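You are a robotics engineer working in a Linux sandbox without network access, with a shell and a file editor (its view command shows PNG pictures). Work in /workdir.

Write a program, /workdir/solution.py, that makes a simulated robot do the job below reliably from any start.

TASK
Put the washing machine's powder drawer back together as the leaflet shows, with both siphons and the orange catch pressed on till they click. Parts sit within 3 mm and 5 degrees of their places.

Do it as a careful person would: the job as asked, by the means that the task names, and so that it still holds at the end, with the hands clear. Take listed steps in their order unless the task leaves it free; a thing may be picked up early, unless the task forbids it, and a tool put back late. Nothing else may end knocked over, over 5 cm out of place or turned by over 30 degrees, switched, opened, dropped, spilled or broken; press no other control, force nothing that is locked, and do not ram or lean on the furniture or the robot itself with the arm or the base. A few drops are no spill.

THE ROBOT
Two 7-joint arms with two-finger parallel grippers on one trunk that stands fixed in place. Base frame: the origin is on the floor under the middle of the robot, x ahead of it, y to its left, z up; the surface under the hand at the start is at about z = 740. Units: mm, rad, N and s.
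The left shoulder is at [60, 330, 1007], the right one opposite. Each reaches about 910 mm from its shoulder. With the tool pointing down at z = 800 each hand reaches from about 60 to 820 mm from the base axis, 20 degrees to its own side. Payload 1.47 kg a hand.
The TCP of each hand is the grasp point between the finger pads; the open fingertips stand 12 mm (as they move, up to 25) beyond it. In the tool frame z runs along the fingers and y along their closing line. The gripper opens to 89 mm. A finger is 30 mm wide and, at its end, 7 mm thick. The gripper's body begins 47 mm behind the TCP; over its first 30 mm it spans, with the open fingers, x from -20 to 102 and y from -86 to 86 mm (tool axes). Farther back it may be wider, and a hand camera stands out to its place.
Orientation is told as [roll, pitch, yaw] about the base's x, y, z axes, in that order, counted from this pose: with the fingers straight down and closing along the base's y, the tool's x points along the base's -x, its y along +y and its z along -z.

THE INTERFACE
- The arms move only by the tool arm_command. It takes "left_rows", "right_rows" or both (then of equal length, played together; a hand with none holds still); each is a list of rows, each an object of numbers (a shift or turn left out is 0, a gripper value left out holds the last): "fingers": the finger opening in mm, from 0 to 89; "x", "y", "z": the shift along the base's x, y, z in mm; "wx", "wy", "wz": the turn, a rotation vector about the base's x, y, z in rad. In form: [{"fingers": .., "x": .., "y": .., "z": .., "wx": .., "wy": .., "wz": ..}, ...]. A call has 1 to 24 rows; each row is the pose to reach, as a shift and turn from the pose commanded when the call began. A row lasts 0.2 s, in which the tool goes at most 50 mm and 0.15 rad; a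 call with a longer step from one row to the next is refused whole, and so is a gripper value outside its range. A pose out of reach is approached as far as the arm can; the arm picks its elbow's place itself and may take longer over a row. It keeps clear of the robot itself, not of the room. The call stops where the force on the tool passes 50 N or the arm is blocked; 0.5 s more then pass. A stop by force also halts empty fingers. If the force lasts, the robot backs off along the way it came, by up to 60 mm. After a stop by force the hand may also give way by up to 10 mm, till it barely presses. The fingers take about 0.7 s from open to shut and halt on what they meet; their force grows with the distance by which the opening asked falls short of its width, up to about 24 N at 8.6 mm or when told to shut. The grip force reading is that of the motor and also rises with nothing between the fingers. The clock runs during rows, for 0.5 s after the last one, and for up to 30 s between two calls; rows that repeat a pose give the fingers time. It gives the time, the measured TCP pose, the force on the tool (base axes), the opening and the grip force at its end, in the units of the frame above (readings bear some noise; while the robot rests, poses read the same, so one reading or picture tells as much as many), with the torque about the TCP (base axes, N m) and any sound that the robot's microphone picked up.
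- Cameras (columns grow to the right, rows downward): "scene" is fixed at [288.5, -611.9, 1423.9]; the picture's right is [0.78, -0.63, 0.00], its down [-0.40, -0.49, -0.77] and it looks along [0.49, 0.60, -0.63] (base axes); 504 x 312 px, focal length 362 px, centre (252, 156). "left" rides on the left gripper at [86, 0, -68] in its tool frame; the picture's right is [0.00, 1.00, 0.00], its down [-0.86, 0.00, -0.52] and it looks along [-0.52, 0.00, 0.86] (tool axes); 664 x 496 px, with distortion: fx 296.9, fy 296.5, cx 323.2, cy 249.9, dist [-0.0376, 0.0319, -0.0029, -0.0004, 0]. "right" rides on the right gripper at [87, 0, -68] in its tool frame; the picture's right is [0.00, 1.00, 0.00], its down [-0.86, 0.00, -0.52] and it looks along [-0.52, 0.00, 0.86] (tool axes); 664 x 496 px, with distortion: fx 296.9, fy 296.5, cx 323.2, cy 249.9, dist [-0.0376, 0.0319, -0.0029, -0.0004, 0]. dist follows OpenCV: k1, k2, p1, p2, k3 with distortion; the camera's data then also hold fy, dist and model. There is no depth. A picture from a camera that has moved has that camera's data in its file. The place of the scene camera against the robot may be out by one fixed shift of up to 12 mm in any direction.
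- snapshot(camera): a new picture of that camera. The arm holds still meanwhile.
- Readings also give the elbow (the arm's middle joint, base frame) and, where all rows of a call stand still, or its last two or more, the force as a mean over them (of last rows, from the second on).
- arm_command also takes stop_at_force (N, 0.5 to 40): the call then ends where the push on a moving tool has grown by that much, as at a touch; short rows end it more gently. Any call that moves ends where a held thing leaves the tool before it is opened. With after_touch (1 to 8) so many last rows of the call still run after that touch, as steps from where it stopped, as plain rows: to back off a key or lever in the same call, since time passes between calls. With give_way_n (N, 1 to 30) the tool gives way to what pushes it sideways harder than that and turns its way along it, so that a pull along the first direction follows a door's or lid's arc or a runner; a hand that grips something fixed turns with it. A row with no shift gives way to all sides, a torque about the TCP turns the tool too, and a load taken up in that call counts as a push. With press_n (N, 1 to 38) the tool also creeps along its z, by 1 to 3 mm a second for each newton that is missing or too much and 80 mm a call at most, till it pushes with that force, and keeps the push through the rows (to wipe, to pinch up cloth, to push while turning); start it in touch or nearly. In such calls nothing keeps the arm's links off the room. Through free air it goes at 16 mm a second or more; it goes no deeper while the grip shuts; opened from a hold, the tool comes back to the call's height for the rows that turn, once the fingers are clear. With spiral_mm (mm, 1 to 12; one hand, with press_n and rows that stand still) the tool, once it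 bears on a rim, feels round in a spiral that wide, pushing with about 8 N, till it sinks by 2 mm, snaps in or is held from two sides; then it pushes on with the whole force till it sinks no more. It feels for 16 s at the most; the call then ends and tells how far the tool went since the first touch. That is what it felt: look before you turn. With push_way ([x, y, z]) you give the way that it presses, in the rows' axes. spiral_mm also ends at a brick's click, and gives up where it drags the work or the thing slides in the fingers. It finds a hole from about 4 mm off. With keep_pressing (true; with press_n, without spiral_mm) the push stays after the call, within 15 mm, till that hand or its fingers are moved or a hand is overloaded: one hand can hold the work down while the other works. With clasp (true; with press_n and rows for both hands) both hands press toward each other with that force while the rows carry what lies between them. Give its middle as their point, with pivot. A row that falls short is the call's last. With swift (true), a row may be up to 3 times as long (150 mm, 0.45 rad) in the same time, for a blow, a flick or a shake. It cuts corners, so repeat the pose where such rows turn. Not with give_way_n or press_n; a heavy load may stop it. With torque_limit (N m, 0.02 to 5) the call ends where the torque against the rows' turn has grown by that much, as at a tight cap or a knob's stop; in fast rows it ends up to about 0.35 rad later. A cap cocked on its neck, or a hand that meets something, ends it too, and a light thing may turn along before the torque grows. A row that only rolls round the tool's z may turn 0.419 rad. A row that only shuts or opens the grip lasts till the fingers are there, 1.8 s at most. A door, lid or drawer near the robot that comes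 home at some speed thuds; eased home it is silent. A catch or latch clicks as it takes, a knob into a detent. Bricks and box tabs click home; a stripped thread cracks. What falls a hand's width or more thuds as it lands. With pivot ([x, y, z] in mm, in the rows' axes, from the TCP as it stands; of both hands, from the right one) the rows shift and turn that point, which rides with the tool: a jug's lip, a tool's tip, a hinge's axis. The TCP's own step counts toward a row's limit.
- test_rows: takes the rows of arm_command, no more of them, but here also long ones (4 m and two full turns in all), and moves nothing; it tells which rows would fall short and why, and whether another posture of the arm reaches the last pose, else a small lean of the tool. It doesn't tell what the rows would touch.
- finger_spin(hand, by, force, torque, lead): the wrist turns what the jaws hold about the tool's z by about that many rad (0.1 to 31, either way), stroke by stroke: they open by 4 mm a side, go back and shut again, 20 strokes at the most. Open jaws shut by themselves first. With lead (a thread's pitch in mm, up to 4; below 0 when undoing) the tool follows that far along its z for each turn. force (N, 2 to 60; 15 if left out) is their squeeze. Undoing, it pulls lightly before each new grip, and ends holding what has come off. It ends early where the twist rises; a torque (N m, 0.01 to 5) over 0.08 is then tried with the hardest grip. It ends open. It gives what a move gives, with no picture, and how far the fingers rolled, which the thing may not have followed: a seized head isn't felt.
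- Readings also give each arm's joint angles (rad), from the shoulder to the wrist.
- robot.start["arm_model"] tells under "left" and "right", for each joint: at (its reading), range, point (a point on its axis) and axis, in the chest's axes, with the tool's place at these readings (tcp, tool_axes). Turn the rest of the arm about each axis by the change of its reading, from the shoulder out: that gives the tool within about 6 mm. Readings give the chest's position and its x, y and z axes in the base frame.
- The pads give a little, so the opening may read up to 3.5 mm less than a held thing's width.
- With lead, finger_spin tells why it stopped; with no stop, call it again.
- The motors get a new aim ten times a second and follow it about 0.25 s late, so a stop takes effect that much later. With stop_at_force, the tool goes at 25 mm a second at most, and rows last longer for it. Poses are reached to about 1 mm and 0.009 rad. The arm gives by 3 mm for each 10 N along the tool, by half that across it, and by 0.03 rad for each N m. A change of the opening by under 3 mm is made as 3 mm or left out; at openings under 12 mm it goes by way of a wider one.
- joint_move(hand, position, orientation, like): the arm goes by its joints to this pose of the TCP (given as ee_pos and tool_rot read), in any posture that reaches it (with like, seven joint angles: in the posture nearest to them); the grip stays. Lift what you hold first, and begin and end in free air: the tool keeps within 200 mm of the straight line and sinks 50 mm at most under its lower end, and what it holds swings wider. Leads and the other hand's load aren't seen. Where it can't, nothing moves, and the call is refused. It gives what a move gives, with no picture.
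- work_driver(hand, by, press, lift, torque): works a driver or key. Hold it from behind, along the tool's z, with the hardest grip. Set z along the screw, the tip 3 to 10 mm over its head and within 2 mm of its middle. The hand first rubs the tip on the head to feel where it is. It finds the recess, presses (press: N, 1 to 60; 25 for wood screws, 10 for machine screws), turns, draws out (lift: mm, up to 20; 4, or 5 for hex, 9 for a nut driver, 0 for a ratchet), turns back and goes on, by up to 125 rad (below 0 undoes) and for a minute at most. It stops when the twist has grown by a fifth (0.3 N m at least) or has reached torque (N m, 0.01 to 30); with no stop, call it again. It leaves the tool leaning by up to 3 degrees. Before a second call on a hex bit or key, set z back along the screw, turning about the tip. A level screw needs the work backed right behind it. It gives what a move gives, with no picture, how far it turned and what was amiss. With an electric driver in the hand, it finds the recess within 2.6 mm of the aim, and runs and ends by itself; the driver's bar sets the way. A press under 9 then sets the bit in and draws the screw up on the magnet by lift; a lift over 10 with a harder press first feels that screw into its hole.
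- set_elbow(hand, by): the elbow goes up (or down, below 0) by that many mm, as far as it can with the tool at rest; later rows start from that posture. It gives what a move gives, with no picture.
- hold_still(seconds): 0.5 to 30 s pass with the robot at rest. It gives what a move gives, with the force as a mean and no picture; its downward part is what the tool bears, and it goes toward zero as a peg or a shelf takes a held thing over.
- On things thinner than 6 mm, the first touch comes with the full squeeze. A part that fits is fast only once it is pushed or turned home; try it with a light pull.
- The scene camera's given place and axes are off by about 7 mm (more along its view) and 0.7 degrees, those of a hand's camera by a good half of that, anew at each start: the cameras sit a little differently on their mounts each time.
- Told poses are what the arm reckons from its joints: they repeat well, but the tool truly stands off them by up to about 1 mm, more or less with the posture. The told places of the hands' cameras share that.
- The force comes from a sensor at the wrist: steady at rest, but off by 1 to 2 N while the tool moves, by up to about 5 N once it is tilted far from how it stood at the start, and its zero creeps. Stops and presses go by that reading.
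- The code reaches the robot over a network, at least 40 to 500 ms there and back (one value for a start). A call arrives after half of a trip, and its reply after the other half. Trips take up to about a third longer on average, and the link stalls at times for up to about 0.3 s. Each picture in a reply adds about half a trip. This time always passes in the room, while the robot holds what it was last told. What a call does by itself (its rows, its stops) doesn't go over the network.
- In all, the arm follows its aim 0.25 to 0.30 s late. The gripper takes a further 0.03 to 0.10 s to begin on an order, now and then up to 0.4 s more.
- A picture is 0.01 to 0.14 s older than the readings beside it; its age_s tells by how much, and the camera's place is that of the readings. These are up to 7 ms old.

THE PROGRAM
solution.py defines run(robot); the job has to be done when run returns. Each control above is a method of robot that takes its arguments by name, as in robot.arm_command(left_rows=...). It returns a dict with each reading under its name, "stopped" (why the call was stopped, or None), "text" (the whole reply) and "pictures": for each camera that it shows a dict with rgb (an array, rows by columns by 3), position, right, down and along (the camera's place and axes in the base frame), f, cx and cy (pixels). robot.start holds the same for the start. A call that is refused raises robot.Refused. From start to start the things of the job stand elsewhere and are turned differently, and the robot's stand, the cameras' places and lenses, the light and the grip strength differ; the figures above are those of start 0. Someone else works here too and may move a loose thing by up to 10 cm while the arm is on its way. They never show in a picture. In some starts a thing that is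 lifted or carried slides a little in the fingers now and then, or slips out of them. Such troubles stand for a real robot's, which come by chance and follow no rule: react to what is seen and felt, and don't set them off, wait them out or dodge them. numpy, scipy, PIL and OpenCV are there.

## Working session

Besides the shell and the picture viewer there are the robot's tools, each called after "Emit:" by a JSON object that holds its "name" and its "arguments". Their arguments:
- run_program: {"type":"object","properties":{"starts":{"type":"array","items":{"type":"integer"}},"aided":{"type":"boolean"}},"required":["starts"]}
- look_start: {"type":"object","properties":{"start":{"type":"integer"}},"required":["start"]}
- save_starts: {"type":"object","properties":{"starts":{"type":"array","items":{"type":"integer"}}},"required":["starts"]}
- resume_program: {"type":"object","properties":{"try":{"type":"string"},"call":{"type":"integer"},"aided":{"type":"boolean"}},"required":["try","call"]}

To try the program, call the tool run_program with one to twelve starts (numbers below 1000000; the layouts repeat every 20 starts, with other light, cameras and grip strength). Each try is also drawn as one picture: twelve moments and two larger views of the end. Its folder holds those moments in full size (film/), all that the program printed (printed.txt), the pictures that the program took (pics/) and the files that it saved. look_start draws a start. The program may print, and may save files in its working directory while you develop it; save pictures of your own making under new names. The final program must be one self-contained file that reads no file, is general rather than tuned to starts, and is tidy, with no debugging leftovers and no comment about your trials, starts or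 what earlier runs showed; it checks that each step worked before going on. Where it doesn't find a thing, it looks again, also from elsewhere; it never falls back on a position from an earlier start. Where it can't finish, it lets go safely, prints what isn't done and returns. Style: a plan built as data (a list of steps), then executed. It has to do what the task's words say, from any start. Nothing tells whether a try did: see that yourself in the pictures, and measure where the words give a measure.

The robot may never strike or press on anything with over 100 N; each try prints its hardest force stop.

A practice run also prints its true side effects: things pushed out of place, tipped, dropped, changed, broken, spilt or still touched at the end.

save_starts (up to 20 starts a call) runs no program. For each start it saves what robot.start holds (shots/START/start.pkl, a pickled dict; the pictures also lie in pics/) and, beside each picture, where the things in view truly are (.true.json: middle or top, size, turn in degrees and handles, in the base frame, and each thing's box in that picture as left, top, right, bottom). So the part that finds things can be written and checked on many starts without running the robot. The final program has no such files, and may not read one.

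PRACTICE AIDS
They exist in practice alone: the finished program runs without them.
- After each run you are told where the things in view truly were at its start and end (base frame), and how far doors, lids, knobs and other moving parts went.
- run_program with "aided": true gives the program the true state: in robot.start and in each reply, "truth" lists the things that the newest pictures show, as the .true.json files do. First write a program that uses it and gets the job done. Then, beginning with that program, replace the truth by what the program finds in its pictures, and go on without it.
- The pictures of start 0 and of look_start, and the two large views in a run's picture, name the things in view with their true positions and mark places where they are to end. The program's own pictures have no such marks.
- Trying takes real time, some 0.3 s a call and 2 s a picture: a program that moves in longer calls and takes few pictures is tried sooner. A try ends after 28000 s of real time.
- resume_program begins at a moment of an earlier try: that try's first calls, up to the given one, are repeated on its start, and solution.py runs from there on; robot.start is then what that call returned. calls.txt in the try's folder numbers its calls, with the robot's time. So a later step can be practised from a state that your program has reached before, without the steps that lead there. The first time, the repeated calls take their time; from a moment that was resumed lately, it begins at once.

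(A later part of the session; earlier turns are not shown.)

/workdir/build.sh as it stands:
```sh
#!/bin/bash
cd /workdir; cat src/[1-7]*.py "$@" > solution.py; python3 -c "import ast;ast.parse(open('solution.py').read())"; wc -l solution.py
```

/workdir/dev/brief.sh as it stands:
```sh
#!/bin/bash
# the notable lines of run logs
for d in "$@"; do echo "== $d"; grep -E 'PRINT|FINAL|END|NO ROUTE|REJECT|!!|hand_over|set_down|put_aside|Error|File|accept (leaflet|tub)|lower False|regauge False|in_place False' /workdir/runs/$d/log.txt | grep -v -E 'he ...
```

Emit:
{"name": "resume_program", "arguments": {"try": "033_start268", "call": 156, "aided": true}}

```text
start 268: the program ran to its end; ended at 1393 s after 449 calls; force stops 0; side effects: none; picture: runs/034_start268/film.png
truly, at the start (base frame, mm): powder drawer middle [736.0, -2.0, 769.0], turned 166.0 degrees; liquid gate middle [590.0, -390.0, 775.0], turned 90.0 degrees; lane divider middle [590.0, -320.0, 775.0], turned 90.0 degrees; dosing insert middle [706.0, 268.0, 776.0], turned 94.0 degrees; softener lid middle [600.0, 270.0, 756.0], turned 94.0 degrees; drawer front middle [643.0, 374.0, 780.0], turned 94.0 degrees; softener siphon middle [590.0, -250.0, 763.0], turned 90.0 degrees; bleach siphon middle [690.0, -380.0, 763.0], turned 90.0 degrees; release catch middle [727.0, -355.0, 751.0], turned 170.0 degrees; drawer leaflet middle [391.0, -11.0, 873.0], turned 92.0 degrees; linen cloth middle [382.0, -850.0, 880.0], its own corners [[197.0, -701.0, 880.0], [195.0, -984.0, 880.0], [558.0, -993.0, 880.0], [561.0, -710.0, 880.0]], 100% lying open; ironing board middle [301.0, -850.0, 439.0], turned 0.0 degrees; teal parts tray middle [648.0, 309.0, 746.0], turned 94.0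 degrees; yellow t-shirt middle [367.0, 406.0, 776.0], its own corners (two of the hem, then the upper outer ends) [[446.0, 410.0, 745.0], [374.0, 402.0, 745.0], [318.0, 504.0, 745.0], [422.0, 329.0, 745.0]], the middle of its top edge [283.0, 429.0, 749.0], 21% lying open; small washing tub middle [370.0, 415.0, 785.0], turned 90.0 degrees
truly, at the end (base frame, mm): powder drawer middle [625.0, -10.0, 769.0], turned 88.0 degrees; liquid gate middle [655.0, -45.0, 775.0], turned 88.0 degrees; lane divider middle [593.0, -18.0, 775.0], turned 88.0 degrees; dosing insert middle [661.0, 78.0, 776.0], turned 88.0 degrees; softener lid middle [596.0, 54.0, 795.0], turned 87.0 degrees; drawer front middle [631.0, 122.0, 778.0], turned 88.0 degrees; bleach siphon middle [591.0, -73.0, 767.0], turned 94.0 degrees; release catch middle [620.0, -126.0, 797.0], turned -92.0 degrees; blue parts tray middle [635.0, -320.0, 749.0], turned 90.0 degrees; teal parts tray middle [647.0, 309.0, 746.0], turned 94.0 degrees; yellow t-shirt middle [367.0, 406.0, 776.0], its own corners (two of the hem, then the upper outer ends) [[446.0, 410.0, 745.0], [374.0, 402.0, 745.0], [318.0, 504.0, 745.0], [422.0, 329.0, 745.0]], the middle of its top edge [283.0, 429.0, 749.0], 21% lying open; small washing tub middle [370.0, 415.0, 785.0], turned 90.0 degrees
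The drawer is back together.
```

```bash
cd /workdir; r=$(ls -d runs/*_start268 | tail -1); echo $r; awk '/install\(liquid gate/{w=1} /install\(softener siphon/{w=0} w' $r/log.txt | grep -v -E 'accept (blue tray|teal tray)' | cut -c1-170 | head -50; W=150 N=12 dev/brief.sh $(basename $r)
```

```text
runs/034_start268
install(liquid gate) #116
  REJECT liquid gate 0.09/734 [ 635 -320  771] lean 0 yaw 90 | err [ -13 -273  -13] 79 90
  REJECT liquid gate 0.14/579 [ 635 -320  771] lean 0 yaw 90 | err [ -13 -273  -13] 79 90
  REJECT liquid gate 0.14/793 [ 635 -320  771] lean 0 yaw 90 | err [ -13 -273  -13] 79 90
  REJECT liquid gate 0.34/545 [ 635 -320  771] lean 0 yaw 90 | err [ -13 -273  -13] 79 90
  REJECT liquid gate 0.32/531 [ 635 -320  771] lean 0 yaw 90 | err [ -13 -273  -13] 79 90
  accept liquid gate 0.54/334 [647 -49 784] lean 76 yaw 84 | err [-1 -2  0] 79 90
  examine(liquid gate) #158
    accept liquid gate 0.85/651 [648 -47 784] lean 79 yaw 91 | err [0 0 0] 79 90
  in_place False [-0.2  2.4  8.8] [79.  -0.7  0.9]
  take(left, liquid gate, grip(w4/20 tip[ 0. 16. 17.] z[ 0. -1.  0.] c35)) #166 [ 0.3  0.1 -0.5]
  lift(left, liquid gate) #170 [ 0.8  0.8 -0.3]
    drawer by left 0.22/781 [-0.9  0.8 -0.6] [-0.1 -0.2 -0.9]
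    drawer by left 0.28/776 [1.3 0.4 1.4] [ 0.2 -0.1 -1. ]
    drawer by left 0.77/762 [ 1.5 -0.4  0.5] [-0.  -0.  -3.6]
  hand_over(left, liquid gate, <hand_over 216 grip(w4/20 tip[ 0. 16. 17.] z[ 0. -1.  0.] c35) at [611.   9. 879.] next grip(w4/20 tip[ 0. -0. 44.] z[ 0. -0. -1.] c16)>) #
    regauge True ['0.62/299'] 0.91/292 [-2.1 -0.2  0.3] [0.1 3.8 0.1]
    take(right, liquid gate, grip(w4/20 tip[ 0. -0. 44.] z[ 0. -0. -1.] c16)) #193 [ 0.5  0.3 -0.2]
  insert(right, liquid gate, <insert 20 grip(w4/20 tip[ 0. -0. 44.] z[ 0. -0. -1.] c16) at [649. -47. 745.]>) #203 [0.2 0.7 0.1]
    drawer by left 0.74/1103 [ 0.5 -0.2 -0.2] [-0.3 -0.1  0.1]
    drawer by right 0.78/855 [ 0.   1.4 -0.6] [-0.1  0.   0.6]
    regauge True ['0.82/304'] 0.82/306 [-0.8  0.  -1.2] [-0.   0.1  0.1]
    drawer by right 0.78/765 [-0.2  0.   0.1] [-0.  0.  0.]
    lower True [ 0.5 -0.5  1.1] [ 0.  -0.1  0.3]
  examine(liquid gate) #219
    accept liquid gate 0.78/342 [648 -46 775] lean 0 yaw 87 | err [0 0 0] 0 87
  in_place True [ 0.3 -0.4 -0.2] [ 0.  -0.   0.1]
== 034_start268
accept leaflet 0.81/286 [411 -13 872] lean 27 yaw 92 | err [20 -2 -1] 0 92
accept tub 0.53/607 [368 417 785] lean 0 yaw -90 | err [-2  2  0] 0 90
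REJECT liquid gate 0.18/783 -
REJECT lane divider 0.18/555 -
REJECT lane divider 0.06/136 [ 635 -320  771] lean 0 yaw 90 | err [  48 -298   -4] 0 89
REJECT lane divider 0.34/408 [ 635 -320  771] lean 0 yaw 90 | err [  48 -298   -4] 0 89
REJECT lane divider 0.25/645 [ 635 -320  771] lean 0 yaw 90 | err [  48 -298   -4] 0 89
REJECT lane divider 0.33/684 [590 -99 802] lean 139 yaw 83 | err [  3 -77  27] 0 89
REJECT lane divider 0.00/404 [590 -99 802] lean 139 yaw 83 | err [  3 -77  27] 0 89
REJECT liquid gate 0.09/734 [ 635 -320  771] lean 0 yaw 90 | err [ -13 -273  -13] 79 90
REJECT liquid gate 0.14/579 [ 635 -320  771] lean 0 yaw 90 | err [ -13 -273  -13] 79 90
REJECT liquid gate 0.14/793 [ 635 -320  771] lean 0 yaw 90 | err [ -13 -273  -13] 79 90
...
```

```bash
cd /workdir && ./build.sh && wc -l solution.py && python3 -m py_compile solution.py && cp solution.py keep/v3.py && grep -n -i -E "spy|open\(|pickle|truth|trial|debug" solution.py | head -20
```

```text
1951 solution.py
1951 solution.py
1775:        trials, sag = [], pads[2, :3] * (-1, 0, -1)
1778:            trials.append((refit(part, guess, views, slack, self.known(part), frame=pads), doubt + 2 * slide))
1779:        sighting, _ = max(trials, key=lambda trial: evidence(trial[0]) - trial[1] / part.shape.radius)
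```

```bash
cd /workdir && cat src/70_job.py
```

```text
# ---------------------------------------------------------------- doing the job


class Job(Planner):
    """The steps of the job. Each one checks its own work and raises Trouble where it has to be begun again."""

    berthed = None  # where the drawer was put

    def catch_up(self):
        """Finds whatever has been moved, and brings the drawer back within reach."""
        if any(thing.lost for thing in (self.drawer, *self.trays)):
            self.survey()
        if self.berthed is not None and self.drawer.apart(self.drawer.T, self.berthed) > 35:
            self.stage()

    def take(self, hand, thing, grip, slack=1.0):
        """Reaches for a thing, looks that it is still there, and grips it. Returns whether there was a way."""
        def tool(back):
            return hand.raised(thing.T @ grip["G"] @ shift(z=-back), 0)

        if not self.travel(hand, tool(STANDOFF), fingers=grip["opening"]):
            return False
        view, known = self.look(hand), self.known(thing)
        slacks = slack * np.array((1, 1, 0.7, 0.003, 0.003, 0.01))
        sighting = fit(thing.shape, thing.T, [view], slacks, known)
        if sighting.count > 80 and sighting.score < 0.4:
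            thing.lost = not self.holder(thing)
            raise Trouble(f"the {thing.name} has moved")
        views = [view for view in thing.views if view.hand is hand]
        if views:
            sighting = fit(thing.shape, thing.T, [*views, view], slacks, known, search=False)
        thing.T = sighting.T if self.holder(thing) else self.settled(thing, sighting.T)
        thing.views = []
        thing.failures.append(grip)
        if hand.move(tool(STANDOFF - 2), tool(0), step=4, rest=1, stop_at_force=6) and norm(hand.T - tool(0)) > 2.5:
            hand.move(tool(STANDOFF))
            thing.vague = True
            raise Trouble(f"the {hand.name} hand met something on its way to the {thing.name}")
        hand.close_on(thing, grip)
        return True

    def stage(self):
        """Slides the drawer to where both hands reach all of it."""
        berth = self.berth()
        for _ in range(4):
            if self.drawer.apart(self.drawer.T, berth) < 15:
                self.berthed = berth
                return
            for hand, grip, poses in self.slides(berth):
                if not hand.load:
                    self.make_way(hand)
                    if self.take(hand, self.drawer, grip, slack=7):
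                        try:
                            hand.go(*(hand.T @ inv(poses[0] @ grip["G"]) @ poses[1:] @ grip["G"]), step=14, rest=1)
                        finally:
                            hand.let_go()
                        self.drawer.failures.clear()
                        break
        raise Trouble("the drawer cannot be brought within reach")

    # ---- bringing a part to its place

    def install(self, part):
        for _ in range(24):
            if self.holder(part):
                self.deliver(self.holder(part), part)
            elif not self.locate(part):
                raise Trouble(f"the {part.name} is not to be seen")
            elif not self.in_place(part):
                self.pick_up(part)
            elif not part.clicks or part.clicked or (part.presses >= 3 and self.misfit(part)[0][2] < 0.9):
                return self.count_in(part)
            elif part.presses < 4:
                self.press(part)
            else:
                self.pick_up(part)
        raise Hopeless(f"the {part.name} does not go into its place")

    def in_place(self, part):
        """Whether it sits in its place or, where it has yet to click, just over it."""
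        off, turn = self.misfit(part)
        if part.clicks:
            return norm(off) < (8 if part.clicked else 5) and turn < 0.2
        return norm(off) < 2.7 and turn < 0.075

    def misfit(self, part):
        """How far a part's middle is from its place, and by what angle it is turned from it."""
        M = inv(self.goal(part)) @ part.T
        turn = lean_of(M) if part.symmetry > 2 else norm(turn_of(M @ part.twins), axis=1).min()
        return apply(M, part.shape.middle) - part.shape.middle, turn

    def pick_up(self, part):
        for other in self.things:
            if other.lost and not other.sought:
                self.locate(other, areas=2)
        for hand, grip in self.first_grips(part):
            self.make_way(hand)
            if self.take(hand, part, grip):
                part.clicked, part.presses = False, 0
                if not self.lift(hand, part):
                    hand.let_go()
                    part.vague = True
                    raise Trouble(f"the {part.name} is stuck")
                part.failures.pop()
                return
        self.free(part)

    def lift(self, hand, part):
        """Lifts a part; where the drawer comes along, rocks the part loose first. Returns whether it came free."""
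        start, in_drawer = hand.T, self.drawer.covers([part.centre], 10)[0]
        pivot = pose(part.centre) @ spin(yaw_of(self.drawer.T))
        for rocking in (0.15, 0.3, None):
            if hand.move(hand.raised(start, start[2, 3] + 25), step=4, rest=1, stop_at_force=12):
                return False
            if not in_drawer or self.follow_drawer(self.look(hand), 2).score > 0.4:
                return True
            hand.move(start, step=2, stop_at_force=5)
            for turn in rocking * heading(turns(4)[[0, 2, 1, 3]]) if rocking else ():
                hand.move(moved(start, pivot, (0, 0, 6, *turn)), step=2, stop_at_force=10)
        return False

    def free(self, part):
        """Makes room round a part that no grip fits: shoves it along, or moves the drawer away from it."""
        grips, shove = self.loosening(part)
        can_yield = not self.drawer.covers([part.centre])[0] and self.drawer.apart(self.drawer.T, self.berth()) >= 15
        if (grips or not can_yield) and self.drag(part, shove):
            return
        if not can_yield:
            raise Trouble(f"the {part.name} cannot be reached")
        self.stage()

    def drag(self, part, shove):
        """Draws a part along under the shut fingertips. Returns whether they could get at it."""
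        hand, part.vague = self.call(part.centre), True
        asides = np.concatenate([far * heading(turns(8)) for far in (0, 6, 12)])
        leans = np.vstack([np.zeros(3), 0.2 * heading(turns(8)), 0.4 * heading(turns(8))])
        top = (*part.centre[:2], apply(part.T, part.shape.points)[:, 2].max())
        if not self.touch(hand, part, top + asides, norm(asides, axis=1), shove, leans):
            return False
        start = hand.T
        hand.move(*(shove[1:] @ start), step=4, press_n=4, push_way=[0, 0, -1])
        part.T = hand.T @ inv(start) @ part.T
        hand.go(hand.raised(hand.T, CLEAR_Z + 30), step=8)
        return True

    def touch(self, hand, part, points, costs, shove=np.eye(4)[None], leans=np.zeros((1, 3))):
        """Sets the shut fingertips on the part at one of the points, so that they can shove it. Returns whether they could."""
        stances = (spin(turns(16) + yaw_of(self.drawer.T))[:, None] @ pose(turn=leans)).reshape(-1, 4, 4)
        over_lowest_corner = pose(np.sign(stances[:, 2, :3].round(3)) * (15, 7.5, tip_depth(0)))
        tools = (pose(points)[:, None] @ stances @ over_lowest_corner @ DOWN).reshape(-1, 4, 4)
        shut, obstacles = np.zeros(len(tools), GRIP), self.surroundings(hand, part)
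        cost = sum(hand.strain(T) + self.crowding(hand, shift(z=1) @ T, shut, obstacles) for T in shove[:, None] @ tools)
        for tool in tools[cheapest(cost + np.repeat(costs, len(stances)), 12)]:
            if self.travel(hand, shift(z=16) @ tool, fingers=0):
                hand.move(shift(z=-12) @ tool, step=2, stop_at_force=4)
                return True
        return False

    def deliver(self, hand, part):
        """Takes a held part as near to its place as its grip allows."""
        hand.move(hand.T)
        for way in varied(self.ways(hand, part, np.array([hand.grip]))):
            self.make_way(hand)
            if getattr(self, way.action)(hand, part, way):
                return
        part.failures.append(hand.grip)
        self.put_aside(hand)

    def put_aside(self, hand):
        """Sets the load down on a free place, just as it is held."""
        part = hand.load
        self.make_way(hand)
        lowest = min(part.shape.lowest(part.T), hand.solid.lowest(hand.T) - 1.5)
        for way in varied(self.restings(hand, part, np.array([hand.grip]), shift(*-part.centre[:2], -lowest) @ part.T)):
            if self.set_down(hand, part, way):
                return
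        self.lower_and_let_go(hand, hand.T[2, 3] - TABLE_Z)

    def set_down(self, hand, part, way):
        if not self.travel(hand, shift(z=14) @ way.target @ hand.grip["G"]):
            return False
        self.lower_and_let_go(hand, 22)
        return True

    def lower_and_let_go(self, hand, depth):
        part = hand.load
        hand.move(shift(z=-depth) @ hand.T, step=2, stop_at_force=3)
        hand.let_go()
        part.vague = True

    def regauge(self, hand, views):
        """Measures how the held part sits in the fingers, where it may have slid or swung."""
        part, pads = hand.load, hand.T @ shift(z=tip_depth(hand.opening) - 6)
        straight, loose = (2.5, 0.7, 2.5, 0.003, 0.003, 0.003), (4, 0.7, 4, 0.02, 0.12, 0.02)
        swings = [(0, straight, 0), *((swing, loose, 26 + 20 * abs(swing)) for swing in np.linspace(-0.75, 0.75, 7))]
        trials, sag = [], pads[2, :3] * (-1, 0, -1)
        for slide, (swing, slack, doubt) in product((0, 8, 16, 24), swings):
            guess = moved(part.T, pads, np.append(slide * sag, (0, swing, 0)))
            trials.append((refit(part, guess, views, slack, self.known(part), frame=pads), doubt + 2 * slide))
        sighting, _ = max(trials, key=lambda trial: evidence(trial[0]) - trial[1] / part.shape.radius)
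        if sighting.score > 0.35:
            hand.grip["G"] = inv(sighting.T) @ hand.T
            hand.arrive(hand.T, hand.yaw)
        return sighting.score > 0.35

    def hand_over(self, giver, part, way):
        taker = self.other(giver)
        if not self.travel(giver, way.target @ giver.grip["G"]):
            return False
        part.views = self.look_closely(taker, part, 2)
        self.regauge(giver, part.views)
        if part.apart(part.T, way.target) > 8:
            return True
        if not self.take(taker, part, way.next_grip):
            return False
        part.failures.pop()
        giver.let_go()
        self.park(giver)
        return True

    def insert(self, hand, part, way):
        """Lowers a part into its place, by what both cameras see and by feel, and lets it go there."""
        twin = inv(self.goal(part)) @ way.target

        def tool(height, along=0.0, aside=0.0):
            return self.goal(part) @ shift(along, aside, height) @ twin @ hand.grip["G"]

        entry = part.entry - part.place[2]
        hover = max(part.entry, 50) + SAG + 8 - part.place[2]
        side = np.sign(apply(inv(self.drawer.T), part.centre)[1])
        beside = tool(hover, aside=side * 100 - part.place[1])
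        if not self.travel(hand, *[beside] * int(hand.spare_reach(beside) > 10), tool(hover)):
            return False
        for _ in range(3):
            self.gauge(hand)
            if not np.isfinite(self.crowding(hand, tool(0)[None], np.array([hand.grip]), self.obstacles(part))[0]):
                break
            hand.go(tool(entry + 4, part.lead), step=6, rest=1)
            self.follow_drawer(self.look(hand), 0.7)
            snaps = hand.snaps
            if self.lower(hand, part, tool):
                part.clicked = hand.snaps > snaps
                hand.let_go()
                part.T = self.goal(part)
                return True
            hand.go(hand.raised(hand.T, tool(hover)[2, 3]), tool(hover), step=6, rest=1)
        self.put_aside(hand)
        return True

    def follow_drawer(self, view, slack):
        drawer = self.drawer
        sighting = fit(drawer.shape, drawer.T, [view], slack * np.array((1, 1, 0.5, 0.002, 0.002, 0.007)), self.known(drawer))
        if sighting.score > 0.4:
            drawer.T = drawer.levelled(sighting.T)
        return sighting

    def gauge(self, hand):
        """Measures the drawer and the held part with the other hand's camera, from the side, and with this one's."""
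        watcher, drawer = self.other(hand), self.drawer
        stances = product((285, 340), (1.05, 0.8), (0.35, -0.2))
        poses = (watcher.aimed(hand.load.centre, far, -watcher.side * (np.pi / 2 - off), slant) for far, slant, off in stances)
        for T in poses:
            if norm(T - watcher.T) < 12 or (np.isfinite(watcher.strain(T)) and self.room(watcher, T[None], 89)[0] > 15
                                            and self.travel(watcher, T, fingers=89)):
                break
        side_view = self.look(watcher)
        sighting = self.follow_drawer(side_view, 4)
        if sighting.score < LIKELY:
            drawer.lost = True
            raise Trouble("the drawer has been moved")
        own_view = self.look(hand)
        self.follow_drawer(own_view, 1.2)
        side_view.told = drawer.T @ inv(sighting.T) @ side_view.told
        self.regauge(hand, [side_view, own_view])

    def lower(self, hand, part, tool):
        """Goes down gently; where the part meets a rim, feels round for the way in. Returns whether it went in."""
        def height():
            return (inv(self.goal(part)) @ part.T)[2, 3]

        entry = part.entry - part.place[2]
        for to, along, step in ((entry + 2, part.lead, 2), (entry - 9, part.lead, 1.5), (entry - 13, 0, 1.5), (4, 0, 4), (-5, 0, 1)):
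            if -5 <= to < height() and hand.move(tool(to, along), step=step, stop_at_force=5):
                break
        for _ in range(2):
            if height() > 4.5:
                hand.move(hand.T, rest=2, press_n=10, spiral_mm=4, push_way=[0, 0, -1])
                if height() <= 4.5:
                    self.regauge(hand, [self.look(hand)])
        return height() <= max(4.5, entry - 20)

    def press(self, part):
        """Presses a part home with the shut fingertips, and listens for its click."""
        hand = self.call(part.centre)
        snaps = hand.snaps
        if not self.touch(hand, part, apply(self.goal(part), [(0, 0, part.shape.bounds[:, 2].max())]), [0]):
            raise Trouble(f"the {part.name} cannot be pressed")
        hand.move(hand.T, rest=8, press_n=34, push_way=[0, 0, -1])
        part.clicked, part.presses = hand.snaps > snaps, part.presses + 1
        hand.go(shift(z=38) @ hand.T, step=8)

    # ---- the end

    def inspect(self):
        """Looks the whole drawer over, and sees to any part that is not where it was put."""
        views = self.look_closely(self.call(self.drawer.centre), self.drawer, 3)
        self.update(views)
        doubtful = [part for part in self.parts if not part.fitted]
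        for part in (part for part in self.parts if part.fitted):
            self.count_in(part, False)
            sighting = refit(part, part.T, views, NEARBY, self.known(part))
            part.T = sighting.T
            if sighting.count < 100 or (sighting.score > 0.35 and self.in_place(part)):
                self.count_in(part)
            else:
                doubtful.append(part)
        for part in sorted(doubtful, key=self.parts.index):
            self.install(part)

    def withdraw(self):
        for hand in self.hands:
            if hand.load:
                self.put_aside(hand)
        for hand in self.hands:
            self.park(hand)


# ---------------------------------------------------------------- the plan


@dataclass
class Step:
    name: str
    action: callable
    attempts: int = 4


def make_plan(job):
    return [
        Step("find the drawer and the trays", job.catch_up),
        Step("bring the drawer within reach", job.stage, 6),
        *(Step(f"calibrate the {hand.name} camera", partial(job.calibrate, hand)) for hand in job.hands),
        *(Step(f"find the parts on the {tray.name}", partial(job.take_stock, tray)) for tray in job.trays),
        *(Step(f"fit the {part.name}", partial(job.install, part), 14) for part in job.parts),
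        Step("check the whole drawer", job.inspect, 8),
        Step("take the hands clear", job.withdraw),
    ]


def carry_out(job, step):
    for attempt in range(step.attempts):
        try:
            if attempt:
                job.catch_up()
            step.action()
            return True
        except (Trouble, job.robot.Refused) as trouble:
            print(f"Trying to {step.name}: {trouble}")
            if isinstance(trouble, Hopeless):
                break
    return False


def run(robot):
    job = Job(robot)
    plan = make_plan(job)
    for number, step in enumerate(plan):
        if not carry_out(job, step):
            carry_out(job, plan[-1])
            print("Not done:", "; ".join(step.name for step in plan[number:]))
            return
    print("The drawer is back together.")
```

```bash
cd /workdir && sed -i 's/trials, sag = \[\]/fits, sag = []/; s/trials.append((refit/fits.append((refit/; s/max(trials, key=lambda trial: evidence(trial\[0\]) - trial\[1\]/max(fits, key=lambda pair: evidence(pair[0]) - pair[1]/' src/70_job.py && ./build.sh && grep -n -i "trial" solution.py; sed -n 1770,1784p solution.py; python3 -m py_compile solution.py && cp solution.py keep/v3.py
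```

```text
1951 solution.py
    def regauge(self, hand, views):
        """Measures how the held part sits in the fingers, where it may have slid or swung."""
        part, pads = hand.load, hand.T @ shift(z=tip_depth(hand.opening) - 6)
        straight, loose = (2.5, 0.7, 2.5, 0.003, 0.003, 0.003), (4, 0.7, 4, 0.02, 0.12, 0.02)
        swings = [(0, straight, 0), *((swing, loose, 26 + 20 * abs(swing)) for swing in np.linspace(-0.75, 0.75, 7))]
        fits, sag = [], pads[2, :3] * (-1, 0, -1)
        for slide, (swing, slack, doubt) in product((0, 8, 16, 24), swings):
            guess = moved(part.T, pads, np.append(slide * sag, (0, swing, 0)))
            fits.append((refit(part, guess, views, slack, self.known(part), frame=pads), doubt + 2 * slide))
        sighting, _ = max(fits, key=lambda pair: evidence(pair[0]) - pair[1] / part.shape.radius)
        if sighting.score > 0.35:
            hand.grip["G"] = inv(sighting.T) @ hand.T
            hand.arrive(hand.T, hand.yaw)
        return sighting.score > 0.35
```

Emit:
{"name": "run_program", "arguments": {"starts": [310,311,312,313,314,315,316,317,318,319]}}

```text
start 310: the program ran to its end; ended at 957 s after 404 calls; force stops 0; side effects: none; picture: runs/035_start310/film.png
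truly, at the start (base frame, mm): powder drawer middle [648.0, -152.0, 769.0], turned 107.0 degrees; liquid gate middle [710.0, 231.0, 775.0], turned -94.0 degrees; lane divider middle [705.0, 161.0, 775.0], turned -94.0 degrees; dosing insert middle [594.0, -407.0, 776.0], turned -91.0 degrees; softener lid middle [698.0, -419.0, 756.0], turned -91.0 degrees; drawer front middle [646.0, -518.0, 780.0], turned -91.0 degrees; softener siphon middle [701.0, 91.0, 763.0], turned -94.0 degrees; bleach siphon middle [610.0, 228.0, 763.0], turned -94.0 degrees; release catch middle [580.0, 124.0, 751.0], turned 138.0 degrees; blue parts tray middle [660.0, 164.0, 749.0], turned -94.0 degrees; teal parts tray middle [648.0, -453.0, 746.0], turned -91.0 degrees
truly, at the end (base frame, mm): powder drawer middle [548.0, -143.0, 769.0], turned -90.0 degrees; liquid gate middle [517.0, -109.0, 775.0], turned 90.0 degrees; lane divider middle [580.0, -135.0, 775.0], turned -90.0 degrees; dosing insert middle [516.0, -233.0, 776.0], turned -90.0 degrees; softener lid middle [580.0, -206.0, 795.0], turned 90.0 degrees; drawer front middle [547.0, -275.0, 778.0], turned -90.0 degrees; softener siphon middle [580.0, -179.0, 767.0], turned -83.0 degrees; bleach siphon middle [580.0, -79.0, 767.0], turned -101.0 degrees; release catch middle [549.0, -27.0, 797.0], turned 90.0 degrees; teal parts tray middle [648.0, -453.0, 746.0], turned -91.0 degrees; blue parts tray middle [660.0, 164.0, 749.0], turned -94.0 degrees; yellow t-shirt middle [933.0, -555.0, 776.0], its own corners (two of the hem, then the upper outer ends) [[854.0, -560.0, 745.0], [926.0, -552.0, 745.0], [983.0, -654.0, 745.0], [878.0, -479.0, 745.0]], the middle of its top edge [1018.0, -578.0, 749.0], 21% lying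 open; small washing tub middle [930.0, -565.0, 785.0], turned -90.0 degrees
Trying to fit the liquid gate: the liquid gate slipped out of the left hand
Trying to fit the bleach siphon: the bleach siphon has moved
The drawer is back together.

start 311: the program ran to its end; ended at 865 s after 357 calls; force stops 0; side effects: none; picture: runs/035_start311/film.png
truly, at the start (base frame, mm): powder drawer middle [688.0, -44.0, 769.0], turned -103.0 degrees; liquid gate middle [756.0, 354.0, 775.0], turned -91.0 degrees; lane divider middle [755.0, 284.0, 775.0], turned -91.0 degrees; dosing insert middle [642.0, -318.0, 776.0], turned -84.0 degrees; softener lid middle [747.0, -318.0, 756.0], turned -84.0 degrees; drawer front middle [708.0, -422.0, 780.0], turned -84.0 degrees; softener siphon middle [754.0, 214.0, 763.0], turned -91.0 degrees; bleach siphon middle [656.0, 346.0, 763.0], turned -91.0 degrees; release catch middle [654.0, 246.0, 751.0], turned -91.0 degrees; blue parts tray middle [710.0, 285.0, 749.0], turned -91.0 degrees
truly, at the end (base frame, mm): powder drawer middle [586.0, -19.0, 769.0], turned -89.0 degrees; liquid gate middle [554.0, 15.0, 775.0], turned -90.0 degrees; lane divider middle [617.0, -10.0, 775.0], turned -90.0 degrees; dosing insert middle [556.0, -109.0, 776.0], turned -89.0 degrees; softener lid middle [619.0, -82.0, 795.0], turned 90.0 degrees; drawer front middle [587.0, -151.0, 778.0], turned -89.0 degrees; softener siphon middle [618.0, -55.0, 767.0], turned -87.0 degrees; bleach siphon middle [618.0, 45.0, 767.0], turned -112.0 degrees; release catch middle [585.0, 97.0, 797.0], turned -89.0 degrees; teal parts tray middle [701.0, -358.0, 746.0], turned -84.0 degrees; blue parts tray middle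 [710.0, 283.0, 749.0], turned -92.0 degrees
The drawer is back together.

start 312: the program ran to its end; ended at 1006 s after 403 calls; force stops 1, the hardest at 72 N; side effects: none; picture: runs/035_start312/film.png
truly, at the start (base frame, mm): powder drawer middle [517.0, 27.0, 769.0], turned 142.0 degrees; liquid gate middle [660.0, 390.0, 775.0], turned -90.0 degrees; lane divider middle [660.0, 320.0, 775.0], turned -90.0 degrees; dosing insert middle [540.0, -245.0, 776.0], turned -90.0 degrees; softener lid middle [645.0, -255.0, 756.0], turned -90.0 degrees; drawer front middle [595.0, -355.0, 780.0], turned -90.0 degrees; softener siphon middle [660.0, 250.0, 763.0], turned -90.0 degrees; bleach siphon middle [560.0, 380.0, 763.0], turned -90.0 degrees; release catch middle [523.0, 323.0, 751.0], turned 9.0 degrees; blue parts tray middle [615.0, 320.0, 749.0], turned -90.0 degrees; teal parts tray middle [595.0, -290.0, 746.0], turned -90.0 degrees
truly, at the end (base frame, mm): powder drawer middle [507.0, 29.0, 769.0], turned -90.0 degrees; liquid gate middle [475.0, 63.0, 775.0], turned -90.0 degrees; lane divider middle [538.0, 38.0, 775.0], turned -90.0 degrees; dosing insert middle [476.0, -61.0, 776.0], turned -90.0 degrees; softener lid middle [539.0, -34.0, 795.0], turned -90.0 degrees; drawer front middle [507.0, -102.0, 778.0], turned -90.0 degrees; softener siphon middle [539.0, -7.0, 767.0], turned -100.0 degrees; bleach siphon middle [539.0, 93.0, 767.0], turned -113.0 degrees; teal parts tray middle [595.0, -290.0, 746.0], turned -90.0 degrees; yellow t-shirt middle [883.0, -406.0, 776.0], its own corners (two of the hem, then the upper outer ends) [[804.0, -410.0, 745.0], [876.0, -402.0, 745.0], [932.0, -504.0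, 745.0], [828.0, -329.0, 745.0]], the middle of its top edge [967.0, -429.0, 749.0], 21% lying open; small washing tub middle [880.0, -415.0, 785.0], turned -90.0 degrees
Trying to bring the drawer within reach: the powder drawer has moved
Trying to bring the drawer within reach: the left hand stopped: stopped in row 4 (right hand): the force on the tool passed its limit at 72 N (the readings are from after the stop) (hand on the other arm); the commanded pose is now the measured one
The drawer is back together.

start 313: the program ran to its end; ended at 1448 s after 621 calls; force stops 0; side effects: none; picture: runs/035_start313/film.png
truly, at the start (base frame, mm): powder drawer middle [618.0, -173.0, 769.0], turned -69.0 degrees; liquid gate middle [700.0, 277.0, 775.0], turned -81.0 degrees; lane divider middle [710.0, 207.0, 775.0], turned -81.0 degrees; dosing insert middle [594.0, -419.0, 776.0], turned -91.0 degrees; softener lid middle [699.0, -431.0, 756.0], turned -91.0 degrees; drawer front middle [647.0, -530.0, 780.0], turned -91.0 degrees; softener siphon middle [721.0, 138.0, 763.0], turned -81.0 degrees; bleach siphon middle [603.0, 252.0, 763.0], turned -81.0 degrees; release catch middle [578.0, 172.0, 751.0], turned -133.0 degrees
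truly, at the end (base frame, mm): powder drawer middle [553.0, -113.0, 769.0], turned -91.0 degrees; liquid gate middle [522.0, -79.0, 775.0], turned 89.0 degrees; lane divider middle [585.0, -105.0, 775.0], turned -91.0 degrees; dosing insert middle [521.0, -202.0, 776.0], turned -91.0 degrees; softener lid middle [584.0, -177.0, 795.0], turned 89.0 degrees; drawer front middle [551.0, -244.0, 778.0], turned -91.0 degrees; softener siphon middle [585.0, -149.0, 767.0], turned 89.0 degrees; bleach siphon middle [586.0, -49.0, 767.0], turned -89.0 degrees; release catch middle [554.0, 3.0, 797.0], turned -90.0 degrees; teal parts tray middle [649.0, -465.0, 746.0], turned -91.0 degrees; blue parts tray middle [666.0, 201.0, 749.0], turned -81.0 degrees; yellow t-shirt middle [933.0, -555.0, 776.0], its own corners (two of the hem, then the upper outer ends) [[854.0, -560.0, 745.0], [926.0, -552.0, 745.0], [983.0, -654.0, 745.0], [878.0, -479.0, 745.0]], the middle of its top edge [1018.0, -578.0, 749.0], 21% lying open; small washing tub middle [930.0, -565.0, 785.0], turned -90.0 degrees
Trying to fit the liquid gate: the liquid gate slipped out of the left hand
Trying to fit the liquid gate: the liquid gate slipped out of the left hand
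Trying to fit the softener siphon: the softener siphon slipped out of the left hand
Trying to fit the softener siphon: the softener siphon slipped out of the right hand
Trying to fit the softener siphon: the softener siphon slipped out of the right hand
Trying to fit the softener siphon: the softener siphon slipped out of the right hand
The drawer is back together.

start 314: the program ran to its end; ended at 1516 s after 680 calls; force stops 5, the hardest at 72 N; side effects: none; picture: runs/035_start314/film.png
truly, at the start (base frame, mm): powder drawer middle [628.0, 30.0, 769.0], turned -33.0 degrees; liquid gate middle [711.0, 395.0, 775.0], turned -95.0 degrees; lane divider middle [705.0, 325.0, 775.0], turned -95.0 degrees; dosing insert middle [596.0, -219.0, 776.0], turned -103.0 degrees; softener lid middle [696.0, -253.0, 756.0], turned -103.0 degrees; drawer front middle [624.0, -339.0, 780.0], turned -103.0 degrees; softener siphon middle [698.0, 255.0, 763.0], turned -95.0 degrees; bleach siphon middle [611.0, 394.0, 763.0], turned -95.0 degrees; release catch middle [611.0, 345.0, 751.0], turned 61.0 degrees; blue parts tray middle [660.0, 329.0, 749.0], turned -95.0 degrees; teal parts tray middle [639.0, -276.0, 746.0], turned -103.0 degrees
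truly, at the end (base frame, mm): powder drawer middle [532.0, 38.0, 769.0], turned -90.0 degrees; liquid gate middle [500.0, 72.0, 775.0], turned -90.0 degrees; lane divider middle [564.0, 47.0, 775.0], turned -90.0 degrees; dosing insert middle [596.0, -219.0, 776.0], turned -103.0 degrees; softener lid middle [696.0, -253.0, 756.0], turned -103.0 degrees; drawer front middle [624.0, -339.0, 780.0], turned -103.0 degrees; softener siphon middle [563.0, 2.0, 767.0], turned -97.0 degrees; bleach siphon middle [682.0, 186.0, 751.0], turned -9.0 degrees; release catch middle [611.0, 345.0, 751.0], turned 61.0 degrees; teal parts tray middle [639.0, -276.0, 746.0], turned -103.0 degrees; blue parts tray middle [660.0, 329.0, 749.0], turned -95.0 degrees; yellow t-shirt middle [933.0, -406.0, 776.0], its own corners (two of the hem, then the upper outer ends) [[854.0, -410.0, 745.0], [926.0, -402.0, 745.0], [982.0, -504.0, 745.0], [878.0, -329.0, 745.0]], the middle of its top edge [1017.0, -429.0, 749.0], 21% lying open
ut of the left hand
Trying to fit the lane divider: the powder drawer has been moved
Trying to fit the lane divider: the powder drawer has been moved
Trying to fit the lane divider: the powder drawer has been moved
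Trying to fit the lane divider: the powder drawer has been moved
Trying to fit the lane divider: the powder drawer has been moved
Trying to fit the lane divider: the powder drawer has been moved
Trying to fit the lane divider: the lane divider slipped out of the left hand
Trying to fit the lane divider: the powder drawer has been moved
Trying to fit the lane divider: the powder drawer has been moved
Trying to fit the lane divider: the powder drawer has been moved
Trying to fit the bleach siphon: the bleach siphon slipped out of the left hand
Trying to fit the bleach siphon: the bleach siphon slipped out of the right hand
Trying to fit the bleach siphon: the bleach siphon has moved
Trying to fit the bleach siphon: the powder drawer has been moved
Trying to fit the bleach siphon: the bleach siphon slipped out of the right hand
Trying to fit the bleach siphon: the blue tray has been moved
Trying to fit the bleach siphon: the left hand stopped: stopped in row 4 (right hand): the force on the tool passed its limit at 59 N (the readings are from after the stop) (hand on the other arm); the commanded pose is now the measured one
Trying to fit the bleach siphon: the left hand stopped: stopped in row 2 (left hand): the force on the tool passed its limit at 61 N (the readings are from after the stop) (hand on the other arm); the commanded pose is now the measured one
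Trying to fit the bleach siphon: the left hand stopped: stopped in row 3 (right hand): the force on the tool passed its limit at 52 N (the readings are from after the stop) (hand on the other arm); the commanded pose is now the measured one
Trying to fit the bleach siphon: it found no way there; nothing moved
Trying to fit the bleach siphon: it found no way there; nothing moved
Trying to fit the bleach siphon: the left hand stopped: stopped in row 6 (left hand): the force on the tool passed its limit at 50 N (the readings are from after the stop); the commanded pose is now the measured one
Trying to fit the bleach siphon: it found no way there; nothing moved
Trying to fit the bleach siphon: it found no way there; nothing moved
Not done: fit the bleach siphon; fit the dosing insert; fit the softener lid; fit the release catch; fit the drawer front; check the whole drawer; take the hands clear

start 315: the program ran to its end; ended at 885 s after 383 calls; force stops 0; side effects: none; picture: runs/035_start315/film.png
truly, at the start (base frame, mm): powder drawer middle [568.0, -16.0, 769.0], turned 50.0 degrees; liquid gate middle [660.0, 340.0, 775.0], turned -90.0 degrees; lane divider middle [660.0, 270.0, 775.0], turned -90.0 degrees; dosing insert middle [564.0, -271.0, 776.0], turned -122.0 degrees; softener lid middle [647.0, -335.0, 756.0], turned -122.0 degrees; drawer front middle [551.0, -393.0, 780.0], turned -122.0 degrees; softener siphon middle [660.0, 200.0, 763.0], turned -90.0 degrees; bleach siphon middle [560.0, 330.0, 763.0], turned -90.0 degrees; release catch middle [538.0, 250.0, 751.0], turned 50.0 degrees; blue parts tray middle [615.0, 270.0, 749.0], turned -90.0 degrees; teal parts tray middle [586.0, -338.0, 746.0], turned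 -122.0 degrees
truly, at the end (base frame, mm): powder drawer middle [439.0, -16.0, 769.0], turned -91.0 degrees; liquid gate middle [408.0, 19.0, 775.0], turned -92.0 degrees; lane divider middle [471.0, -8.0, 775.0], turned -91.0 degrees; dosing insert middle [406.0, -105.0, 776.0], turned -91.0 degrees; softener lid middle [470.0, -79.0, 795.0], turned -91.0 degrees; drawer front middle [437.0, -148.0, 778.0], turned -91.0 degrees; softener siphon middle [470.0, -53.0, 767.0], turned -96.0 degrees; bleach siphon middle [472.0, 47.0, 767.0], turned -113.0 degrees; release catch middle [442.0, 100.0, 797.0], turned 90.0 degrees; teal parts tray middle [586.0, -338.0, 746.0], turned -122.0 degrees; blue parts tray middle [615.0, 268.0, 749.0], turned -91.0 degrees; yellow t-shirt middle [883.0, -455.0, 776.0], its own corners (two of the hem, then the upper outer ends) [[804.0, -460.0, 745.0], [876.0, -452.0, 745.0], [933.0, -554.0, 745.0], [828.0, -379.0, 745.0]], the middle of its top edge [967.0, -478.0, 749.0], 21% lying open; small washing tub middle [880.0, -465.0, 785.0], turned -90.0 degrees
Trying to find the parts on the teal tray: the teal tray has been moved
The drawer is back together.

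start 316: the program ran to its end; ended at 855 s after 374 calls; force stops 0; side effects: none; picture: runs/035_start316/film.png
truly, at the start (base frame, mm): powder drawer middle [639.0, 15.0, 769.0], turned 97.0 degrees; liquid gate middle [715.0, 396.0, 775.0], turned -92.0 degrees; lane divider middle [712.0, 326.0, 775.0], turned -92.0 degrees; dosing insert middle [590.0, -245.0, 776.0], turned -90.0 degrees; softener lid middle [695.0, -255.0, 756.0], turned -90.0 degrees; drawer front middle [645.0, -355.0, 780.0], turned -90.0 degrees; softener siphon middle [709.0, 256.0, 763.0], turned -92.0 degrees; bleach siphon middle [615.0, 390.0, 763.0], turned -92.0 degrees; release catch middle [610.0, 290.0, 751.0], turned -92.0 degrees; blue parts tray middle [667.0, 327.0, 749.0], turned -92.0 degrees; teal parts tray middle [645.0, -290.0, 746.0], turned -90.0 degrees
truly, at the end (base frame, mm): powder drawer middle [565.0, 32.0, 769.0], turned -90.0 degrees; liquid gate middle [533.0, 66.0, 775.0], turned -89.0 degrees; lane divider middle [597.0, 41.0, 775.0], turned -90.0 degrees; dosing insert middle [534.0, -57.0, 776.0], turned -90.0 degrees; softener lid middle [597.0, -30.0, 795.0], turned -90.0 degrees; drawer front middle [565.0, -99.0, 778.0], turned -90.0 degrees; softener siphon middle [597.0, -4.0, 767.0], turned -100.0 degrees; bleach siphon middle [597.0, 96.0, 767.0], turned -113.0 degrees; release catch middle [565.0, 148.0, 797.0], turned -89.0 degrees; teal parts tray middle [645.0, -290.0, 746.0], turned -90.0 degrees; blue parts tray middle [667.0, 327.0, 749.0], turned -92.0 degrees; yellow t-shirt middle [933.0, -406.0, 776.0], its own corners (two of the hem, then the upper outer ends) [[854.0, -410.0, 745.0], [926.0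, -402.0, 745.0], [982.0, -504.0, 745.0], [878.0, -329.0, 745.0]], the middle of its top edge [1017.0, -429.0, 749.0], 21% lying open; small washing tub middle [930.0, -415.0, 785.0], turned -90.0 degrees
The drawer is back together.

start 317: the program ran to its end; ended at 986 s after 382 calls; force stops 0; side effects: none; picture: runs/035_start317/film.png
truly, at the start (base frame, mm): powder drawer middle [522.0, -27.0, 769.0], turned -39.0 degrees; liquid gate middle [666.0, 323.0, 775.0], turned -99.0 degrees; lane divider middle [655.0, 254.0, 775.0], turned -99.0 degrees; dosing insert middle [542.0, -328.0, 776.0], turned -93.0 degrees; softener lid middle [647.0, -342.0, 756.0], turned -93.0 degrees; drawer front middle [592.0, -440.0, 780.0], turned -93.0 degrees; softener siphon middle [644.0, 185.0, 763.0], turned -99.0 degrees; bleach siphon middle [566.0, 329.0, 763.0], turned -99.0 degrees; release catch middle [541.0, 290.0, 751.0], turned 19.0 degrees; blue parts tray middle [610.0, 261.0, 749.0], turned -99.0 degrees; teal parts tray middle [595.0, -375.0, 746.0], turned -93.0 degrees
truly, at the end (base frame, mm): powder drawer middle [505.0, -53.0, 769.0], turned -90.0 degrees; liquid gate middle [474.0, -19.0, 775.0], turned -91.0 degrees; lane divider middle [537.0, -44.0, 775.0], turned -90.0 degrees; dosing insert middle [473.0, -141.0, 776.0], turned -91.0 degrees; softener lid middle [537.0, -115.0, 795.0], turned -91.0 degrees; drawer front middle [505.0, -184.0, 778.0], turned -90.0 degrees; softener siphon middle [537.0, -89.0, 767.0], turned -99.0 degrees; bleach siphon middle [538.0, 11.0, 767.0], turned -135.0 degrees; release catch middle [506.0, 63.0, 797.0], turned -90.0 degrees; teal parts tray middle [595.0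, -375.0, 746.0], turned -93.0 degrees; blue parts tray middle [611.0, 261.0, 749.0], turned -99.0 degrees; yellow t-shirt middle [883.0, -455.0, 776.0], its own corners (two of the hem, then the upper outer ends) [[804.0, -460.0, 745.0], [876.0, -452.0, 745.0], [933.0, -554.0, 745.0], [828.0, -379.0, 745.0]], the middle of its top edge [967.0, -478.0, 749.0], 21% lying open; small washing tub middle [880.0, -465.0, 785.0], turned -90.0 degrees
Trying to fit the dosing insert: the dosing insert slipped out of the right hand
The drawer is back together.

start 318: the program ran to its end; ended at 895 s after 355 calls; force stops 0; side effects: none; picture: runs/035_start318/film.png
truly, at the start (base frame, mm): powder drawer middle [521.0, 47.0, 769.0], turned 92.0 degrees; liquid gate middle [660.0, 390.0, 775.0], turned -90.0 degrees; lane divider middle [660.0, 320.0, 775.0], turned -90.0 degrees; dosing insert middle [540.0, -245.0, 776.0], turned -90.0 degrees; softener lid middle [645.0, -255.0, 756.0], turned -90.0 degrees; drawer front middle [595.0, -355.0, 780.0], turned -90.0 degrees; softener siphon middle [660.0, 250.0, 763.0], turned -90.0 degrees; bleach siphon middle [560.0, 380.0, 763.0], turned -90.0 degrees; release catch middle [530.0, 298.0, 751.0], turned 103.0 degrees; teal parts tray middle [595.0, -290.0, 746.0], turned -90.0 degrees; blue parts tray middle [615.0, 320.0, 749.0], turned -90.0 degrees
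truly, at the end (base frame, mm): powder drawer middle [512.0, 29.0, 769.0], turned -90.0 degrees; liquid gate middle [480.0, 62.0, 775.0], turned -90.0 degrees; lane divider middle [543.0, 38.0, 775.0], turned -90.0 degrees; dosing insert middle [481.0, -61.0, 776.0], turned -90.0 degrees; softener lid middle [544.0, -34.0, 795.0], turned -90.0 degrees; drawer front middle [513.0, -103.0, 778.0], turned -90.0 degrees; softener siphon middle [544.0, -7.0, 767.0], turned -98.0 degrees; bleach siphon middle [543.0, 93.0, 767.0], turned -117.0 degrees; release catch middle [511.0, 145.0, 797.0], turned 91.0 degrees; teal parts tray middle [595.0, -290.0, 746.0], turned -90.0 degrees; blue parts tray middle [615.0, 320.0, 749.0], turned -90.0 degrees; yellow t-shirt middle [883.0, -406.0, 776.0], its own corners (two of the hem, then the upper outer ends) [[804.0, -410.0, 745.0], [876.0, -402.0, 745.0], [932.0, -504.0, 745.0], [828.0, -329.0, 745.0]], the middle of its top edge [967.0, -429.0, 749.0], 21% lying open; small washing tub middle [880.0, -415.0, 785.0], turned -90.0 degrees
The drawer is back together.

start 319: the program ran to its end; ended at 1001 s after 399 calls; force stops 0; side effects: none; picture: runs/035_start319/film.png
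truly, at the start (base frame, mm): powder drawer middle [525.0, -79.0, 769.0], turned 154.0 degrees; liquid gate middle [659.0, 336.0, 775.0], turned -94.0 degrees; lane divider middle [654.0, 266.0, 775.0], turned -94.0 degrees; dosing insert middle [543.0, -315.0, 776.0], turned -88.0 degrees; softener lid middle [648.0, -322.0, 756.0], turned -88.0 degrees; drawer front middle [601.0, -424.0, 780.0], turned -88.0 degrees; softener siphon middle [649.0, 197.0, 763.0], turned -94.0 degrees; bleach siphon middle [559.0, 334.0, 763.0], turned -94.0 degrees; release catch middle [528.0, 292.0, 751.0], turned -161.0 degrees; teal parts tray middle [599.0, -359.0, 746.0], turned -88.0 degrees; blue parts tray middle [609.0, 270.0, 749.0], turned -94.0 degrees
truly, at the end (base frame, mm): powder drawer middle [517.0, -53.0, 769.0], turned -89.0 degrees; liquid gate middle [485.0, -20.0, 775.0], turned -89.0 degrees; lane divider middle [548.0, -45.0, 775.0], turned -89.0 degrees; dosing insert middle [486.0, -143.0, 776.0], turned -90.0 degrees; softener lid middle [549.0, -117.0, 795.0], turned 91.0 degrees; drawer front middle [518.0, -185.0, 778.0], turned -89.0 degrees; softener siphon middle [549.0, -89.0, 767.0], turned -54.0 degrees; bleach siphon middle [548.0, 11.0, 767.0], turned -119.0 degrees; release catch middle [515.0, 63.0, 797.0], turned 92.0 degrees; teal parts tray middle [599.0, -359.0, 746.0], turned -88.0 degrees; blue parts tray middle [609.0, 269.0, 749.0], turned -94.0 degrees; yellow t-shirt middle [883.0, -455.0, 776.0], its own corners (two of the hem, then the upper outer ends) [[804.0, -460.0, 745.0], [876.0, -452.0, 745.0], [933.0, -554.0, 745.0], [828.0, -379.0, 745.0]], the middle of its top edge [967.0, -478.0, 749.0], 21% lying open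; small washing tub middle [880.0, -465.0, 785.0], turned -90.0 degrees
Trying to fit the softener siphon: the softener siphon slipped out of the left hand
The drawer is back together.
```

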